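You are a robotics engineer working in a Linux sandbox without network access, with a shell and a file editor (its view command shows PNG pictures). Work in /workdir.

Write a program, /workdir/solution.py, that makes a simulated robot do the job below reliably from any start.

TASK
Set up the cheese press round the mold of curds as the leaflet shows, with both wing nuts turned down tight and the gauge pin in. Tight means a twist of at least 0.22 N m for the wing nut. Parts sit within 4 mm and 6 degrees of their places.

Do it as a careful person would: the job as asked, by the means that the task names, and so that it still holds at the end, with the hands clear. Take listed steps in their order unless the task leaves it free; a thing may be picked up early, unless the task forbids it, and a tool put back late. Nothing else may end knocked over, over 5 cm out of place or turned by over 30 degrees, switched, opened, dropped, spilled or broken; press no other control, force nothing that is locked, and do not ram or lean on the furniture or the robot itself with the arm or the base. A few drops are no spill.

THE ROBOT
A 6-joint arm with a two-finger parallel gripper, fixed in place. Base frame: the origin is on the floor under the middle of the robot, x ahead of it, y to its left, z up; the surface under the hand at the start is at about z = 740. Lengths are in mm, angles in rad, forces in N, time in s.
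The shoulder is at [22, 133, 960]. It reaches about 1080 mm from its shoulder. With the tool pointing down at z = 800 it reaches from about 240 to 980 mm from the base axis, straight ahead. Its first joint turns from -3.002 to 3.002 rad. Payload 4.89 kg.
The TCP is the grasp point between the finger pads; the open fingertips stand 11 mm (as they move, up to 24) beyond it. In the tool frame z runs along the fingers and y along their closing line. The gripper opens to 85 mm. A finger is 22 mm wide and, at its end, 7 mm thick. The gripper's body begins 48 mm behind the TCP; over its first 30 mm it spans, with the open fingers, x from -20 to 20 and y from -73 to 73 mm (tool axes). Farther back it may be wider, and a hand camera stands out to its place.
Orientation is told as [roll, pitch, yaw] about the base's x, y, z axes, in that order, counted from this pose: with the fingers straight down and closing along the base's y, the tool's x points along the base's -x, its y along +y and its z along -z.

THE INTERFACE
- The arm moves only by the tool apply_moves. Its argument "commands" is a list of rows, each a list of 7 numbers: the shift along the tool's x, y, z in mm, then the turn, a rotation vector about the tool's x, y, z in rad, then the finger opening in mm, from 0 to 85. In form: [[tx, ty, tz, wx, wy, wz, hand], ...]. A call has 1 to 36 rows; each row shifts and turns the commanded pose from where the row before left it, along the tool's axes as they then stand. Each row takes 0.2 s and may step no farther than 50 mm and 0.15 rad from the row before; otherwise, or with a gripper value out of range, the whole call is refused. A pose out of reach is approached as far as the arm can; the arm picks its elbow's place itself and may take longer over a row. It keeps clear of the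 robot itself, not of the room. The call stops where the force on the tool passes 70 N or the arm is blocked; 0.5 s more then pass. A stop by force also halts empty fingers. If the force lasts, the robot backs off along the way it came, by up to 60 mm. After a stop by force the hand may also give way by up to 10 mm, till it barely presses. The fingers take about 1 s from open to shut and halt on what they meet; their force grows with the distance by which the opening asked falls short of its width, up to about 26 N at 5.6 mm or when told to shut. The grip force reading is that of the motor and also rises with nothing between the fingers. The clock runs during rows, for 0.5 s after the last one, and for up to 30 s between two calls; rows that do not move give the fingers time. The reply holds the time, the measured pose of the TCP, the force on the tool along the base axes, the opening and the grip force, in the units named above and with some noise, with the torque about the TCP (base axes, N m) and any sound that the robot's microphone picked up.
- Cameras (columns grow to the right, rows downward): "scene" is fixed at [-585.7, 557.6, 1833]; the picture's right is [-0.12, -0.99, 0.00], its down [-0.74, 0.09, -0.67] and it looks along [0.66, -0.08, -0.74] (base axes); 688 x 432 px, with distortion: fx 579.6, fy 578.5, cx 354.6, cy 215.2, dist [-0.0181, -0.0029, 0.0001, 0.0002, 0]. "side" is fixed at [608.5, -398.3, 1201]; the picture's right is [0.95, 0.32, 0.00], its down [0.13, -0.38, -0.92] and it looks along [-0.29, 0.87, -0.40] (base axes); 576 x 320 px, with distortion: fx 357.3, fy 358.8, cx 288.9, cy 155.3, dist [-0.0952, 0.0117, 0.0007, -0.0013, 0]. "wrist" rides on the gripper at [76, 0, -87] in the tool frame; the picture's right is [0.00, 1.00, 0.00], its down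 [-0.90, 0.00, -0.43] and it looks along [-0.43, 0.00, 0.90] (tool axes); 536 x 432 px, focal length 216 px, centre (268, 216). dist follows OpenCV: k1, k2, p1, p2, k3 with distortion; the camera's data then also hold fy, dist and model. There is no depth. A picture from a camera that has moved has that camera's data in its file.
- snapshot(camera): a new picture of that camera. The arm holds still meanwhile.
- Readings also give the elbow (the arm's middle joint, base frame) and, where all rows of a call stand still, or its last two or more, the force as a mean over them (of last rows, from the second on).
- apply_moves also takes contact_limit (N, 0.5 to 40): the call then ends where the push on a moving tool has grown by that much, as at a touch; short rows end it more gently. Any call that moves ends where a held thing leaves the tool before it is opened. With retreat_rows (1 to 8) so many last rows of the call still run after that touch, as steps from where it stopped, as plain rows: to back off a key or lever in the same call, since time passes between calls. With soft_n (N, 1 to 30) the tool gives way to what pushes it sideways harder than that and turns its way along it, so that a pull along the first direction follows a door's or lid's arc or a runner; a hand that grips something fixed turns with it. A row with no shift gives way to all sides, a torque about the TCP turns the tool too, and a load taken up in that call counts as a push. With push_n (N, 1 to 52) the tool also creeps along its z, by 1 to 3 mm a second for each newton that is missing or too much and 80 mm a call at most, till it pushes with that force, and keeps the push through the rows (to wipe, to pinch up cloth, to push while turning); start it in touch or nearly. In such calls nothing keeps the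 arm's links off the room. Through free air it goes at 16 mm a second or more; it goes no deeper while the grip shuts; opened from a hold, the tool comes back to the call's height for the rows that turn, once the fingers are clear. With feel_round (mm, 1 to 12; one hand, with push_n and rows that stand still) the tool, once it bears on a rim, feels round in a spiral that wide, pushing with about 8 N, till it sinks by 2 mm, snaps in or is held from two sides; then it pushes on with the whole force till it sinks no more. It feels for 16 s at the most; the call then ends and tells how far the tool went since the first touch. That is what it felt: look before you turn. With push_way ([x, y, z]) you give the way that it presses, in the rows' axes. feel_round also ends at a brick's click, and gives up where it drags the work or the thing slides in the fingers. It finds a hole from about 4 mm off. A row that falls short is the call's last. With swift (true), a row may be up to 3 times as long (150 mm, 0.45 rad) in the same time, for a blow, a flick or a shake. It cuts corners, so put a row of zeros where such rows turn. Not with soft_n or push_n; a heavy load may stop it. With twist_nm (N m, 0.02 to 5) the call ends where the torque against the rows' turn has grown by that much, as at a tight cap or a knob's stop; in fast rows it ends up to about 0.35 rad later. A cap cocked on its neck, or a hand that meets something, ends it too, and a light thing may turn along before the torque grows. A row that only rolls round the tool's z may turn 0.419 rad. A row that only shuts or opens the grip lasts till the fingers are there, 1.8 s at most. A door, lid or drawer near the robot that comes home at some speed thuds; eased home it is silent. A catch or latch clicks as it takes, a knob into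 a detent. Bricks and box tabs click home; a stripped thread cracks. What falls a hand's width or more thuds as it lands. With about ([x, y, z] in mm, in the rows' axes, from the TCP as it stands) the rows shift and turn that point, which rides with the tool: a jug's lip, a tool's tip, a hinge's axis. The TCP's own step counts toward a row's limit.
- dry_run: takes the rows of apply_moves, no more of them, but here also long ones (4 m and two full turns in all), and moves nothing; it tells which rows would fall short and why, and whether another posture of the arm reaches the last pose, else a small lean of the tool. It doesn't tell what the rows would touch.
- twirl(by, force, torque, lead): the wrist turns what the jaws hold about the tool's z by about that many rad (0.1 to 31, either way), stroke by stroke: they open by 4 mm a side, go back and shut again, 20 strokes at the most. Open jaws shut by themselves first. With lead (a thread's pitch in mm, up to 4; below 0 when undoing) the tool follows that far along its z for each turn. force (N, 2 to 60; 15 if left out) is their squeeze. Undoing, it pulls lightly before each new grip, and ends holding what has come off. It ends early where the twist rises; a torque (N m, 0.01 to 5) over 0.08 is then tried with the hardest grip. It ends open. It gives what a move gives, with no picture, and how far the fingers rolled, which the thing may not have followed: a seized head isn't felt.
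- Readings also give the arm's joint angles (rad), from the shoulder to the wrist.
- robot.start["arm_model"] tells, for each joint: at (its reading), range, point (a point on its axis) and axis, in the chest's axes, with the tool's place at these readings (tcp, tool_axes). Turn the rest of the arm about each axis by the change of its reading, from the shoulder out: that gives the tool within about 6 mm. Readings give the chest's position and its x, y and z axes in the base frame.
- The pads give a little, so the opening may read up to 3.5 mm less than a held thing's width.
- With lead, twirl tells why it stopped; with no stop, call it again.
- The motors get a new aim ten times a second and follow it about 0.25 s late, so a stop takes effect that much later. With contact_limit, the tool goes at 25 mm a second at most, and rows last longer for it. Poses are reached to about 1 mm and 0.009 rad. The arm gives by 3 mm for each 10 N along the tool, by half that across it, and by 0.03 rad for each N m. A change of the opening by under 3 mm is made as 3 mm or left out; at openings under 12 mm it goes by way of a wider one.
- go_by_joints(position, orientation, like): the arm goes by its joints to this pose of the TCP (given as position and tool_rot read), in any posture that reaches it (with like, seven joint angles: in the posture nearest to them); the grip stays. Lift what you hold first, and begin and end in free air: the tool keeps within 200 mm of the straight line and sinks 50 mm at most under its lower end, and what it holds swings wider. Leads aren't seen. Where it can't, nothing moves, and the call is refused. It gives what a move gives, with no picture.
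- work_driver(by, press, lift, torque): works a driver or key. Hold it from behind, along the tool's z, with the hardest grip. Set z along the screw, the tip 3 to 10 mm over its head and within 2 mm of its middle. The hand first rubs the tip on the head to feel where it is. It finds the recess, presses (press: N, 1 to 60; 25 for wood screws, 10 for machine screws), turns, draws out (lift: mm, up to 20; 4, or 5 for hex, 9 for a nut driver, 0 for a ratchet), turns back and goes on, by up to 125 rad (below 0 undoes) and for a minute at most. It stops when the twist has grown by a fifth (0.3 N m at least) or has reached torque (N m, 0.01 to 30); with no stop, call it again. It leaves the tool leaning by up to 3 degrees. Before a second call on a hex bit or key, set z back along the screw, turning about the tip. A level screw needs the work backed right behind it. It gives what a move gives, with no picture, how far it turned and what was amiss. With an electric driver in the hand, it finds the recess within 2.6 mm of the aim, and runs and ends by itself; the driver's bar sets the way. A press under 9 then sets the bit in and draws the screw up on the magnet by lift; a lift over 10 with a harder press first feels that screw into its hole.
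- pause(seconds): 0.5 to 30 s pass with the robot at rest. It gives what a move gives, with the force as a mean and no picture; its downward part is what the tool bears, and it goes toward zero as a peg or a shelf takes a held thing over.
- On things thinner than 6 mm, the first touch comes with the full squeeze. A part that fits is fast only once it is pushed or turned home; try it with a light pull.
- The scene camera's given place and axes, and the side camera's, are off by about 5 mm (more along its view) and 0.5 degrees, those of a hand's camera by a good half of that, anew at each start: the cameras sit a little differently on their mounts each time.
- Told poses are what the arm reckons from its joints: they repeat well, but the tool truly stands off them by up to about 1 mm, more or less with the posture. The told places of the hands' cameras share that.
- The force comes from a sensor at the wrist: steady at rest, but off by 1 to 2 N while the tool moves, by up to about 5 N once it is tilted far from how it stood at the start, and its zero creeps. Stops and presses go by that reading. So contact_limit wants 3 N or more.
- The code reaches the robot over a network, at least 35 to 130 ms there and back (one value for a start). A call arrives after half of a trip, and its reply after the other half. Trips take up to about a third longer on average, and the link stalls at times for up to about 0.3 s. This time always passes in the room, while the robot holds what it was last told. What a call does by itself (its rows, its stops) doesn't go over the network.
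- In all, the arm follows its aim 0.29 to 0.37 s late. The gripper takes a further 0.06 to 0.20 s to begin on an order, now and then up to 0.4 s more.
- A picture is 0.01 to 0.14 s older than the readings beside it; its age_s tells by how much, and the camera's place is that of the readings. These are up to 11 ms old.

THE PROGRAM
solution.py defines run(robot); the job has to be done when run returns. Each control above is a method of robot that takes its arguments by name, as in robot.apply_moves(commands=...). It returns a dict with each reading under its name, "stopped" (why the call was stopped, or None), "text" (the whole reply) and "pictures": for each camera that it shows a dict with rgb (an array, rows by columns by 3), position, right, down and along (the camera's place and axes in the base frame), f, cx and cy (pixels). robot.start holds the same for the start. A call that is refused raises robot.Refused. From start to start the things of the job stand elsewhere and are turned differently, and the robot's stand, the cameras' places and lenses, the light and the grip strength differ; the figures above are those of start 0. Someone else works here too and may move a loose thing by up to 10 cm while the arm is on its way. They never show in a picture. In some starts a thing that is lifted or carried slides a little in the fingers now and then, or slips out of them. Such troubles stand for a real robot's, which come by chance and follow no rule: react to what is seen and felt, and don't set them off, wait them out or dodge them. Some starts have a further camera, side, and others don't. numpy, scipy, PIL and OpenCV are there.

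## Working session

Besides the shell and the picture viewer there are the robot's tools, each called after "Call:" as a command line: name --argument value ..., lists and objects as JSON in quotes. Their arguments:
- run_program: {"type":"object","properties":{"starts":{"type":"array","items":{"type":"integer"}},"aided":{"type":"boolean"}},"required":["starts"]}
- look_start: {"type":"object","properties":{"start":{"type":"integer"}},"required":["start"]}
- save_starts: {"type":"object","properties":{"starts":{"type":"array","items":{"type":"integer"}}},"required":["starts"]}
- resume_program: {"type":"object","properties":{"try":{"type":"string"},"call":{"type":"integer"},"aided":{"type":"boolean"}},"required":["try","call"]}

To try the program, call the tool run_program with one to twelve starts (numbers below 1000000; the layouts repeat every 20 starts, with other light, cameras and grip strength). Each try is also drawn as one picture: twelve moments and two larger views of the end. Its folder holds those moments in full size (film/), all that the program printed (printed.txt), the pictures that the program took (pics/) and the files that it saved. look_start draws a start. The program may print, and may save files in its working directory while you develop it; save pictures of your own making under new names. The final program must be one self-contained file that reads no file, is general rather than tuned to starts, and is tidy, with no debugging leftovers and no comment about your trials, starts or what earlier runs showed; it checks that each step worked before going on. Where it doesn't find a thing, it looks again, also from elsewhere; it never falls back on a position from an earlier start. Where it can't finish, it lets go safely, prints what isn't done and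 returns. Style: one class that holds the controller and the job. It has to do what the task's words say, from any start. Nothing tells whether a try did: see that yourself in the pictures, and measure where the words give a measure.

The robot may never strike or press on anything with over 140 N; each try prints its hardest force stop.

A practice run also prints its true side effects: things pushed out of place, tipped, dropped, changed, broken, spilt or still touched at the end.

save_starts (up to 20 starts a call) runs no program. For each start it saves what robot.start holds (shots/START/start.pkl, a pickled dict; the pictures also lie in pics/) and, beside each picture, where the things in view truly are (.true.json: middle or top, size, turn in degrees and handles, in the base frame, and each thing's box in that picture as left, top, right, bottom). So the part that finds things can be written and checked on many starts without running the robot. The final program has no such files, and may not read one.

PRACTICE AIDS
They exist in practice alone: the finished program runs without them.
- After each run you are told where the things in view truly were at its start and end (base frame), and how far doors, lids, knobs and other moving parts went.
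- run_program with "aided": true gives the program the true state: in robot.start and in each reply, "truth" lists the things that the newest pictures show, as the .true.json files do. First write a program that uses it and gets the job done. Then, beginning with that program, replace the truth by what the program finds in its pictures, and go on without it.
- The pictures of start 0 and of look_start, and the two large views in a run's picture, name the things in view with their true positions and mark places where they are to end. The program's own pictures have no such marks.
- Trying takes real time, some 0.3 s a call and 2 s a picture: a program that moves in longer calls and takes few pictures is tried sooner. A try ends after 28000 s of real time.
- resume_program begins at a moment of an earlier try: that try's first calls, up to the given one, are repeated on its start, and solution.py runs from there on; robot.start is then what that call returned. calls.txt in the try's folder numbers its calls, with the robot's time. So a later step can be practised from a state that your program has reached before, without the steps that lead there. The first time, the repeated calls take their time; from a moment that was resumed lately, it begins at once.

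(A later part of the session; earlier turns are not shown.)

```bash
cd /workdir; cat src/6_search.py src/7_hands.py
```

```text
    # ------------------------------------------------------------------------ getting one's bearings

    def spot(self, kind, views, area, floor):
        """The base or the mat as it best suits the views of an area."""
        fits = [fit(PARTS[kind], frame, views, LEVEL, reaches=(4, 3, 2, 1.4, 1))
                for frame in likely_poses(kind, views, area, floor)]
        return max((self.judged(kind, facing_away(frame), views) for frame in fits), key=lambda thing: thing.seen)

    def find_base(self):
        """Finds the base roughly: in the scene camera's picture, or else from above."""
        self.shift(max(0, self.table + 350 - self.tool()[2, 3]) * Z)
        high, area = self.tool(), chart(pose(), (1100, 1100), 4.0)
        for angle in (None, 0, 0.6, -0.6, 1.2, -1.2):
            if angle is not None:
                self.travel(pose(axes=turn(angle * Z)) @ high)
            picture = self.snap("scene" if angle is None else "wrist")
            self.base = self.spot("base", [make_view(picture, told_camera(picture))], area, self.table + MAT)
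            if self.base.sure:
                self.things = [self.base]
                return
        raise Setback("the base is nowhere to be seen")

    def calibrate_camera(self):
        """Finds the base exactly, and on it the hand camera's true pose; returns the views taken."""
        pictures, mounts, away = [], [], heading(self.base.pose[:3, 1])
        self.opening = 85.0
        for yaw, pitch in ((1.5, 0), (-1.5, 0), (0, -0.4), (0, 0.35)):
            self.travel(pose(carry(self.base.pose, (0, -70, 282)), tool_axes(away + yaw, pitch)))
            pictures.append(self.snap())
            mounts.append(inverse(self.tool()) @ told_camera(pictures[-1]))
        mount = np.mean(mounts, axis=0)
        self.mount = pose(mount[:3, 3], Rotation.from_matrix(mount[:3, :3]).as_matrix())
        self.mount_error = np.eye(4)
        views = [self.view(picture) for picture in pictures]
        calibrate_roughly(views)
        self.base.pose = self.spot("base", views, chart(self.base.pose, (280, 240), 3.0), self.table + MAT).pose
        calibrate(views, self.base)
        if min(agreement(self.base.part, self.base.pose, [view]) for view in views) < 0.5:
            raise Setback("the hand camera's pictures of the base don't agree")
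        self.touch_board()
        calibrate(views, self.base)
        self.mount_error = inverse(told_camera(pictures[0])) @ views[0].camera
        return views

    def touch_board(self):
        """Feels how high the base's top is."""
        self.opening = 20.0
        self.travel(pose(carry(self.base.pose, (0, 0, 50)), tool_axes(heading(self.base.pose[:3, 1]))))
        touched = self.feel(-45 * Z)
        top = self.tool()[2, 3] - fingertip(20)
        self.shift(40 * Z)
        if not touched:
            raise Setback("the base's top can't be felt")
        self.base.pose[2, 3], self.table = top, top - BOARD - MAT

    def survey(self, views):
        """Finds the mat and all the parts."""
        mat = self.spot("mat", views, chart(self.base.pose, (560, 320), 4.0), self.table)
        if not mat.sure:
            raise Setback("the mat is nowhere to be seen")
        self.mat, frame = mat, mat.pose
        self.things.append(make_thing("leaflet", frame @ pose((-110, 195, -MAT), turn(-0.52 * X))))
        views += self.overview()
        self.mat.pose = fit(self.mat.part, frame, views, LEVEL)
        self.search(LARGE + SMALL, views)
        self.things.sort(key=lambda thing: -thing.pose[:3, 3] @ frame[:3, 0])     # of two alike, each to its nearer rod

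    def overview(self):
        """Views of the whole mat and the table round it, each time from other places."""
        self.vantages = self.vantages[1:] + self.vantages[:1]
        return [view for x in (-330, -170, 20, 220, 400)
                for view in self.look_at(carry(self.mat.pose, (x, -70, 0)), self.vantages[-1:], 235)]

    def follow_base(self):
        """Finds the base anew, with all that is on it; tells whether it has moved."""
        before = self.base.pose
        views = self.look_at(before[:3, 3], ((-40, 90), (-40, -90)), 300)
        stack, fits = [thing for thing in self.things if thing.step], []
        for frame in likely_poses("base", views, chart(before, (280, 240), 3.0), self.table + MAT):
            frame = facing_away(frame)
            blockers = [(thing.part.solids, frame @ inverse(before) @ thing.pose) for thing in stack]
            masked = [behind(view, blockers) for view in views]
            frame = fit(self.base.part, frame, masked, LEVEL)
            fits.append((agreement(self.base.part, frame, masked), frame))
        seen, frame = max(fits, key=lambda item: item[0])
        if seen < 0.35:
            raise Setback("the base is no longer to be seen")
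        rods = np.array([ROD_X * X, -ROD_X * X])
        moved = np.linalg.norm(carry(frame, rods) - carry(before, rods), axis=1).max() > 2
        if moved:
            for thing in stack + [self.base]:
                thing.pose = frame @ inverse(before) @ thing.pose
        return moved

    # ------------------------------------------------------------------------ finding things

    def known(self, kind):
        return [thing for thing in self.things if thing.kind == kind]

    def missing(self, kinds):
        return [kind for kind in kinds if len(self.known(kind)) < sum(step.kind == kind for step in STEPS)]

    def unmasked(self, views):
        """The views without what the known things hide."""
        blockers = [(thing.part.solids, thing.pose) for thing in self.others(self.held) + [self.mat]]
        return [behind(view, blockers) for view in views]

    def best_views(self, views, place, count=4):
        """The nearest of the views that show a place, with the known things in the way."""
        probes = place + grid(10, 10)
        views = [view for view in self.among(views, place) if visible(view, probes).mean() > 0.5]
        return sorted(views, key=lambda view: np.linalg.norm(view.camera[:3, 3] - place))[:count]

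    def judged(self, kind, frame, views):
        """A thing at a pose, with how well the views bear it out."""
        thing = make_thing(kind, frame)
        thing.seen, thing.evidence = agreement(thing.part, frame, views), evidence(thing.part, frame, views)
        if kind in SMALL + BARS:
            second = sorted(evidence(thing.part, frame, [view]) for view in views)[-2]
            crossed = cross_evidence(thing.part, frame, views) > (0 if kind == "spring" else 4.5)
            thing.sure = thing.evidence > 24 and second > 15 and crossed
        else:
            thing.sure = thing.seen > 0.42
        if kind in BARS:
            thing.sure = thing.sure and thing.seen > 0.55 and is_red(frame, views) == (kind == "top bar")
        return thing

    def identify(self, kind, views, guess, reach, rests=None):
        """A thing of this kind as it best suits the views, near a level guess of where it rests.

        It is taken to stand or lie squarely on a floor, unless it plainly leans.
        """
        place, part = guess[:3, 3] * (1, 1, 0), PARTS[kind]
        floors = np.unique(self.floor(place + grid(part.radius + 4, part.radius / 2)))
        guesses = [pose(place + floors[-1] * Z, guess[:3, :3]) @ rest for rest in rests or RESTING[kind]]
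        frame = best_pose(part, guesses, views, np.vstack([grid(reach, 2.0) + z * Z for z in floors - floors[-1]]))
        free, axis = self.judged(kind, frame, views), frame[:3, 2]
        if abs(axis[2]) > 0.4:
            square, slack = pose((*frame[:2, 3], 0), turn(heading(frame[:3, 0]) * Z)) @ RESTING[kind][0], LEVEL
        else:
            square, slack = pose(frame[:3, 3] * (1, 1, 0), swing(axis, axis * (1, 1, 0)) @ frame[:3, :3]), LYING
            square[2, 3] = -carry(square, part.skin)[:, 2].min()
        squares = [fit(part, shifted(square, z * Z), views, slack, turn(heading(axis) * Z))
                   for z in floors if free.evidence > 10]
        if kind == "spring":
            squares = [frame for frame in squares if slack is LEVEL] + [
                fit(part, lying_spring(views, place + z * Z), views, (0.3, 0.3, 0.01, 1e-3, 1e-3, 0.01))
                for z in floors]
        best = max([free] + [self.judged(kind, frame, views) for frame in squares],
                   key=lambda thing: thing.evidence * (0.8 if thing is free else 1))
        best.sure &= all(flat_distance(carry(self.base.pose, x * X), best.pose[:3, 3]) > 10 for x in (-ROD_X, ROD_X))
        return best

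    def scan_large(self, views, area):
        """Takes note of the missing parts that the views show standing upright in an area."""
        for kind in self.missing(LARGE + ("pin",)):
            found = []
            for guess in likely_poses(kind, self.unmasked(views), area, self.table + MAT, 6):
                near = self.best_views(views, guess[:3, 3] + 8 * Z)
                if len(near) > 1:
                    found.append(self.identify(kind, near, guess, 10, RESTING[kind][:1] * (kind == "pin")))
            found = [thing for thing in found if thing.sure]
            if found:
                self.things.append(max(found, key=lambda thing: thing.evidence))
                if kind == "pin" and not self.known("stand"):
                    self.things.append(make_thing("stand", pose(carry(self.things[-1].pose, -66 * Z))))

    def leads(self, views, area, *hints):
        """Places where the views show something small that isn't known, or not by the time it comes up."""
        z = self.floor(area.cells.reshape(-1, 3)).reshape(area.cells.shape[:2]) + 6
        for place in (*hints, *likely_places(self.unmasked(views), area, z)):
            if np.linalg.norm(self.obstacles() - place, axis=1).min() > 9:
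                yield place

    def scan(self, views, place):
        """Takes note of the missing parts that close views show around a place."""
        self.scan_large(views, chart(pose(place), (230, 230)))
        for lead in islice(self.leads(views, chart(pose(place, self.mat.pose[:3, :3]), (135, 135), 3.0), place), 9):
            near = self.best_views(views, lead)
            if not self.missing(SMALL) or len(near) < 2:
                continue
            kinds = [kind for kind in SMALL if kind != "pin" or self.missing([kind])]
            for reach, least in ((8, 0), (18, 36)) if lead is place else ((8, 0),):
                best = max((self.identify(kind, near, pose(lead), reach) for kind in kinds),
                           key=lambda thing: thing.evidence)
                if best.sure and best.evidence > least:
                    self.things.append(best)
                    break

    def search(self, kinds, views):
        """Follows up an overview with close looks, till no part of these kinds is missing."""
        area, visited = chart(self.mat.pose @ pose(-40 * Y), (540, 210), 3.0), []
        self.scan_large(views, area)
        for place in self.leads(views, area):
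            if not self.missing(kinds):
                return
            if all(flat_distance(place, other) > 25 for other in visited):
                visited.append(place)
                close = self.look_at(place)
                if len(close) > 1:
                    self.scan(close, place)

    def find(self, kind):
        """A part of this kind that is still to be placed, just as it lies now."""
        for _ in range(4):
            if all(thing.step for thing in self.known(kind)):
                self.search([kind], self.overview())
            old = next((thing for thing in self.known(kind) if not thing.step), None)
            if old is None:
                break
            place = old.pose[:3, 3]
            views = self.look_at(place)
            self.things = self.others(old)
            if len(views) > 1:
                near = self.among(views, place)
                lying = self.identify(kind, near, pose(place, turn(heading(old.pose[:3, 0]) * Z)), 6)
                as_was = self.judged(kind, fit(old.part, old.pose, near), near)
                thing = max((lying, as_was), key=lambda one: (one.sure, one.evidence * (1 if one is lying else 0.7)))
                if thing.sure:
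                    self.things.append(thing)
                    return thing
                self.scan(views, place)
        raise Setback(f"the {kind} is nowhere to be seen")

    # ------------------------------------------------------------------------ taking things

    def grasps(self, thing, direct):
        """The free ways to take a thing, best first: directly for its place, or just to lay it aside."""
        pinches = [way for way in PINCHES[thing.kind] if way.direct or not direct]
        everything, found = np.vstack([self.obstacles(thing), self.mat_edge()]), []
        points = everything[np.linalg.norm(everything - thing.pose[:3, 3], axis=1) < 260]
        small = thing.kind in SMALL
        sway = 180 if small else 30 if thing.kind == "pusher" else 15
        for way, twist in product(pinches, np.radians(np.arange(-sway, min(sway + 1, 180), 15))):
            frame = thing.pose @ way.frame @ pose(axes=turn(twist * Y))
            slope = np.arcsin(np.clip(frame[2, 1], -1, 1))
            skew = np.clip(slope, -0.33, 0.33) if thing.kind == "nut" and way.direct else 0.0
            axes = turn(skew * unit(np.cross(Z, frame[:3, 1]))) @ frame[:3, :3]
            lean = angle_between(axes[:, 2], -Z)
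            lying_nut = thing.kind == "nut" and way.direct and thing.pose[2, 2] < 0.5
            askew = small and abs(slope - skew) > (0.14 if lying_nut else 0.45)
            if askew or lean > (0.14 if lying_nut and direct else 0.85):
                continue
            if lying_nut and lean <= 0.14:
                axes = swing(axes[:, 2], -Z) @ axes
            asides = [0, 4, -4, 7, -7] if small else [0]
            if lying_nut and not direct:        # the very tips of its wings will do to lay it aside
                asides.append(-9.5 * np.sign(axes[:, 0] @ thing.pose[:3, 2]))
            for aside, play in product(asides, (12, 7)):
                beyond = way.depth + way.width / 2 * abs(np.sin(skew))
                tool = pose(frame[:3, 3] - axes @ (aside, 0, fingertip(way.width) - beyond), axes)
                openings = (way.width, way.width + play)
                short = max(0, 0.6 - min(self.headroom(tool, w) for w in openings)) / np.cos(lean)
                if short > way.depth - way.least:
                    continue
                tool = tool @ pose(-short * Z)
                gap = min(self.clearance(tool @ pose(-back * Z), openings[1], points) for back in (0, 20))
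                if gap > 1.0:
                    cost = (lean + (0.7 * direct if small else 2) * abs(twist) + 0.5 * (not way.direct)
                            + 0.25 * max(0, 3 - way.depth + short) + 0.008 * aside ** 2 + 0.15 * (play < 12)
                            + 0.2 * max(0, 6 - gap) + 0.03 * max(0, 18 - gap)
                            + 0.02 * abs(way.frame[0, 3]) * (thing.kind in BARS)
< truncated lines 263-349 >
            if (min(self.clearance(shifted(start, along * way), 12, own) for along in (12, 18, 24)) < -2
                    and self.clearance(start, 12, own) > 1.5
                    and all(self.clearance(tool, 12, points) > 2 for tool in path)
                    and self.arm_is_free(self.posture(start), points)):
                yield start, way

    def push_clear(self, thing):
        """Pushes a small thing that lies in a tight spot into the open; tells whether there was a way to."""
        self.opening = 12.0
        for start, way in islice(self.pushes(thing), 12 * (thing.kind in SMALL)):
            if self.way_to(shifted(start, 30 * Z)):
                self.failed.append(pose(thing.pose[:3, 3]))
                self.travel(shifted(start, 30 * Z))
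                if not self.feel(-30 * Z, 2.0):
                    self.feel(40 * way, 2.0)
                    thing.pose = shifted(thing.pose, max(0, (self.tool() - start)[:3, 3] @ way - 8) * way)
                self.shift(30 * Z)
                return True
        return False

    def let_go(self, play=12.0, back=35.0):
        """Opens the fingers and draws them back."""
        thing, tool = self.held, self.tool()
        thing.pose = tool @ self.grip
        self.held = self.grip = None
        self.set_fingers(self.width + play)
        self.shift(-back * tool[:3, 2], 12.0)

    def lay_aside(self):
        """Lays the held thing on a free spot of the mat, where it is easy to take again."""
        thing, points = self.held, self.obstacles()
        axes = DOWN @ self.grip[:3, :3]
        axis = axes[:, 2]
        if thing.kind in REVERSIBLE and axis[2] < 0.3 * axis[0]:
            axis = -axis
        upright = axis[2] > 0.6 or thing.kind not in SMALL or thing.kind in RINGS and abs(axis[1]) < 0.5
        tilt = rotvec(swing(axis, Z if upright else axis * (1, 1, 0) - 0.2 * X * abs(axis[2])))
        if thing.kind != "nut" or abs(axes[1, 1]) < 0.7:        # held by its hub, a nut would land on one wing
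            axes = turn(tilt / max(1, np.linalg.norm(tilt))) @ axes
        margin = min(thing.part.radius + 25, 140)
        spots = chart(self.mat.pose, (420 - margin, 160 - margin), 20.0).cells.reshape(-1, 3)
        room = cKDTree(points[:, :2]).query(spots[:, :2])[0] - thing.part.radius
        merit = np.minimum(room, 70) - 0.03 * np.linalg.norm(spots - self.tool()[:3, 3], axis=1)
        for spot, swerve in product(spots[np.argsort(-merit)[:200:5]], (0, 0.8, -0.8, 1.6, -1.6, 2.4, -2.4, 3.1)):
            front = (axes @ inverse(self.grip)[:3, :3])[:, 0] if upright else -axes[:, 2]
            laid = pose(spot, turn((heading(-spot) - heading(front) + swerve) * Z) @ axes)
            tool = shifted(laid, (spot[2] - carry(laid, thing.part.skin)[:, 2].min()) * Z) @ inverse(self.grip)
            over = shifted(tool, (10 + max(0, -self.headroom(tool, self.width))) * Z)
            if (self.clearance(tool, self.width + 12, points, self.grip) > 8
                    and self.arm_is_free(self.posture(tool), points, 30.0) and self.way_to(over)):
                self.travel(over)
                self.feel(-16 * Z)
                self.shift(Z)
                return self.let_go()
        raise Setback(f"no free spot for the {thing.kind}")

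    # ------------------------------------------------------------------------ putting things in place

    def slot(self, step):
        """Where a step's part is to sit: as near the middle as the things that guide it allow."""
        guides = self.known(step.guide)
        if step.guide == "rod":
            guides = [make_thing("rod", self.base.pose @ pose((x, 0, ROD_TOP)))
                      for x in ([step.x] if step.x else [-ROD_X, ROD_X])]
        ideal = self.base.pose @ pose((step.x, 0, step.height))
        off = (np.mean([guide.pose[:3, 3] for guide in guides], axis=0) - ideal[:3, 3]) * (1, 1, 0)
        off -= unit(off) * min(1.0, np.linalg.norm(off))
        return SimpleNamespace(pose=shifted(ideal, off), drop=step.drop, guides=guides)

    def placings(self, thing, grip, width, slot):
        """Tool poses that bring a thing in this grip down to a slot, best first.

        Each comes with how far above its seat the thing has to be let go. A level tool has its
        camera below or beside it, which keeps the wrist on the robot's side of the press.
        """
        points, found = self.obstacles(thing), []
        spins = (0, np.pi) if thing.kind in BARS else np.radians(np.arange(0, 360, 15))
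        flips = (0, np.pi) if thing.kind in REVERSIBLE else (0,)
        most = max(2, slot.drop - (5 if thing.kind in RINGS else 22))
        shorts = [short for short in (0, 1.5, 3, 6, 9, 10.5, 15, 18, 24) if short < most]
        for spin, flip in product(spins, flips):
            tool = slot.pose @ pose(axes=turn(spin * Z) @ turn(flip * X)) @ inverse(grip)
            joints = self.posture(tool) if tool[2, 2] < 0.25 and tool[2, 0] < 0.85 else None
            if joints is None or self.posture(shifted(tool, (slot.drop + HOVER) * Z)) is None:
                continue
            for short in shorts:
                raised = shifted(tool, short * Z)
                gap = min(self.clearance(raised, w, points) for w in (width, width + 12))
                if gap > 0.8 and self.arm_is_free(arm_joints(self.arm, raised, joints), points):
                    cost = (0.03 * short + 0.05 * max(0, 10 - gap) + angle_between(tool[:3, 2], -Z)
                            + 0.1 * np.abs(joints - self.joints()).max() + np.cos(joints[4]) ** 2)
                    found.append(SimpleNamespace(tool=tool, short=short, cost=cost))
                    break
        return sorted(found, key=lambda placing: placing.cost)

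    def study_grip(self, view, original):
        """How the held thing sits in the fingers, and whether that is news.

        Clutter behind it can feign a slide, so the original grip stays in the running.
        """
        part = PLAIN_SPRING if self.held.kind == "spring" else self.held.part
        frame, views, axes = view.tool @ self.grip, [behind(view, [], 1)], view.tool[:3, :3]
        kept, unmoved = (fit(part, view.tool @ grip, views, (1.0, 0.3, 0.1, 0.01, 0.01, 0.01), axes)
                         for grip in (self.grip, original))
        shifts, rough = grid(12, 1.0)[:, [0, 2, 1]] @ axes.T, []
        for angle in np.arange(-0.5, 0.51, 0.1):
            swung = view.tool @ pose(axes=turn(angle * Y)) @ self.grip
            swung = shifted(swung, (frame - swung)[:3, 3] * (self.held.kind in SMALL))
            scores = sweep(part, swung, views, shifts, 1.3) - 0.004 * np.linalg.norm(shifts, axis=1)
            rough.append((scores.max() - 0.15 * abs(angle), shifted(swung, shifts[scores.argmax()])))
        slid = fit(part, max(rough, key=lambda item: item[0])[1], views, (3, 0.3, 3, 0.01, 0.1, 0.01), axes)
        best = max((kept, 0), (unmoved, 0.01), (slid, 0.12), key=lambda one: agreement(part, one[0], views) - one[1])[0]
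        if self.held.kind in BARS:
            best = slid_along(part, best, views, axes)
        return inverse(view.tool) @ best, best is not kept

    def study_slot(self, slot, view):
        """Corrects a slot by the edges that are to guide the held thing, as seen from above."""
        offs = []
        for guide in slot.guides:
            views = self.among([view], guide.pose[:3, 3], self.base, guide)
            frame = fit(guide.part, guide.pose, views, (1, 1, 0.05, 1e-3, 1e-3, 0.003))
            trusted = view.tool[2, 2] < -0.7 and agreement(guide.part, frame, views) > 0.3
            offs.append((frame - guide.pose)[:3, 3] * trusted)
        spin = (offs[-1] - offs[0]) @ self.base.pose[:3, 1] / (2 * ROD_X)
        if abs(spin) > 0.006:       # the base's turn is known better than that, so one rod is misread
            offs, spin = [min(offs, key=np.linalg.norm)], 0.0
        slot.pose = nudged(slot.pose, np.r_[np.mean(offs, axis=0), 0, 0, spin])

    def shows_press(self, view):
        """Whether a view shows the base and all that is on it where they were."""
        stack = [self.base] + [thing for thing in self.things if thing.step]
        return sum(evidence(thing.part, thing.pose, self.among([view], thing.pose[:3, 3], thing))
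                   for thing in stack) > 0

    def aim(self, step):
        """Carries the held thing over its slot; returns that slot and the placing that fits what is seen."""
        thing, original, followed = self.held, self.grip, False
        for _ in range(6):
            slot = self.slot(step)
            placing = next(iter(self.placings(thing, self.grip, self.width, slot)), None)
            if placing is None or thing.kind in BARS and abs(self.grip[0, 3]) > 30:      # it would tip on the rods
                break
            own = inverse(slot.pose) @ placing.tool @ self.grip
            hover = shifted(placing.tool, (slot.drop + HOVER) * Z + 32 * placing.tool[:3, 1] * (thing.kind in BARS))
            over_rods = self.base.pose[2, 3] + ROD_TOP + 15 - carry(hover @ self.grip, thing.part.skin)[:, 2].min()
            for lift in (over_rods, 0) if over_rods > 15 else (0,):
                self.travel(shifted(hover, lift * Z))
                view = self.view()
                grip, has_slid = self.study_grip(view, original)
                if has_slid:
                    self.grip = grip
                    break
                if not followed and not self.shows_press(view):
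                    self.follow_base()
                    followed = True
                    break
            else:
                self.study_slot(slot, view)
                self.grip, placing.tool = grip, slot.pose @ own @ inverse(grip)
                return slot, placing
        raise Setback(f"the {thing.kind} can't be brought to its place")

    def tap(self, seated, start, end):
        """Comes down over a pose, from one height above it toward another, till it touches.

        Returns the height that is left, and the way that the touch has pushed the hand aside.
        """
        rise = seated[2, 3] + start - self.tool()[2, 3]
        if rise > 1:
            self.shift(rise * Z)
        self.align(shifted(seated, start * Z))
        tool, force, depths = self.tool(), self.force(), [1]
        while depths[-1] < start - end - 0.5:
            depths.append(depths[-1] + (2 if 8 < depths[-1] < start - end - 8 else 1))
        self.send([shifted(tool, -depth * Z) for depth in depths], contact_limit=4.0)
        aside = (self.tool() - tool)[:3, 3] + 0.15 * (self.force() - force)
        return self.tool()[2, 3] - seated[2, 3], aside[:2]

    def lower(self, slot, placing):
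        """Feels the held thing's way down to its seat, by taps at the likeliest places."""
        kind, seated = self.held.kind, placing.tool
        rim, end = slot.drop, placing.short or -1.5
        free = rim - SHOULDER - (24 if kind in BARS else 4)     # past a rod's thread it slides home by itself
        enough = max(placing.short + min(2, rim / 2), free)
        self.align(shifted(seated, (rim + 12) * Z))
        if kind == "nut":       # it sinks so little that the rod's tip has to be felt first
            rim = self.tap(shifted(seated, 4.5 * seated[:3, 1]), rim + 6, rim - 7)[0]
            end, enough = rim - 5, rim - 2
        spins = np.array([-1, 0, 1] if kind in BARS else [0])
        taps = np.vstack([grid(3.3, 1.0) + (*(seated[:2, 3].round() - seated[:2, 3]), spin) for spin in spins])
        holes = np.vstack([grid(3.6, 0.5) + spin * Z for spin in np.unique(np.r_[spins, spins / 2])])
        apart = holes - taps[:, None]
        misses = (np.linalg.norm(apart[..., :2], axis=2) + 0.8 * abs(apart[..., 2])) / (1.7 if kind == "spring" else 1)
        chances = np.exp(-0.5 * ((holes / (1.3, 1.3, 0.7)) ** 2).sum(1))
        start, tried, patience, zero = rim + 4, [], 5, self.reading["torque"][2]
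        while len(tried) < 24 and patience:
            best = (np.exp(-(misses / 0.9) ** 2) @ chances).argmax()
            tool = nudged(seated, np.r_[taps[best, :2], 0, 0, 0, taps[best, 2] * SMALLEST[5]])
            left, aside = self.tap(tool, start, end)
            if left <= enough or not self.holding():
                return
            tried.append((left, tool))
            chances *= 1 - 0.95 * np.exp(-(misses[best] / 1.0) ** 4)
            if np.linalg.norm(aside) > 0.45:
                chances *= np.where(apart[best, :, :2] @ aside > 0, 1, 0.7 if kind in BARS else 0.3)
            twist = self.reading["torque"][2] - zero
            if abs(twist) > 0.1:
                chances *= np.where(apart[best, :, 2] * twist > 0, 1, 0.3)
            if rim - left > min(slot.drop / 4, 4):
                chances *= np.where(misses[best] < 1.7, 1, 0.02)
            patience -= patience < 5 or rim - left > min(slot.drop / 4, 4) or slot.drop < 4
            start = rim + 4 if kind == "spring" else min(left + 4, rim + 4)
        if patience < 5:        # it has found its way in, but sticks: back to where it went deepest
            left = self.tap(min(tried, key=lambda item: item[0])[1], start, end)[0]
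        if patience == 5 or kind == "nut" and left > enough:
            raise Setback(f"the {kind} doesn't go in")

    def check(self, thing, slot):
        """Looks whether a thing that was let go has come to rest in its slot."""
        place = slot.pose[:3, 3]
        views = self.among(self.look_at(place, ((0, 55), (0, -55))), place, thing)
        if not views:
            raise Setback(f"the {thing.kind} can't be looked at")
        spins = np.arange(0, np.pi, 0.26) if thing.kind == "nut" else [0]
        seat = pose(place, levelled(thing.pose)[:3, :3])
        fits = [fit(thing.part, seat @ pose(axes=turn(spin * Z)), views, (1.5, 1.5, 0.7, 0.02, 0.02, 0.3))
                for spin in spins]
        caught = [fit(thing.part, shifted(seat, z * Z), views, (2, 2, 2, 0.1, 0.1, 0.3))
                  for z in np.arange(6, slot.drop + 4, 4.0)]
        scores = [agreement(thing.part, frame, views) for frame in fits] + [
            agreement(thing.part, frame, views) - 0.1 for frame in caught]
        thing.pose = (fits + caught)[np.argmax(scores)]
        off = thing.pose[:3, 3] - place
        if max(scores) < 0.3 or np.hypot(*off[:2]) > 3 or abs(off[2]) > 3:
            raise Setback(f"the {thing.kind} is not in its place")
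        thing.pose = levelled(shifted(thing.pose, -off[2] * Z))

    def install(self, step):
        """Does one of the leaflet's steps."""
        self.take(step)
        thing = self.held
        slot, placing = self.aim(step)
        try:
            self.lower(slot, placing)
        except Setback:
            if self.holding():      # what slips out just here may well have fallen into its place
                raise
        self.let_go()
        self.check(thing, slot)
        thing.step, thing.turned = step, 0.0
        if thing.kind == "nut":
            self.turn_down(thing)
```

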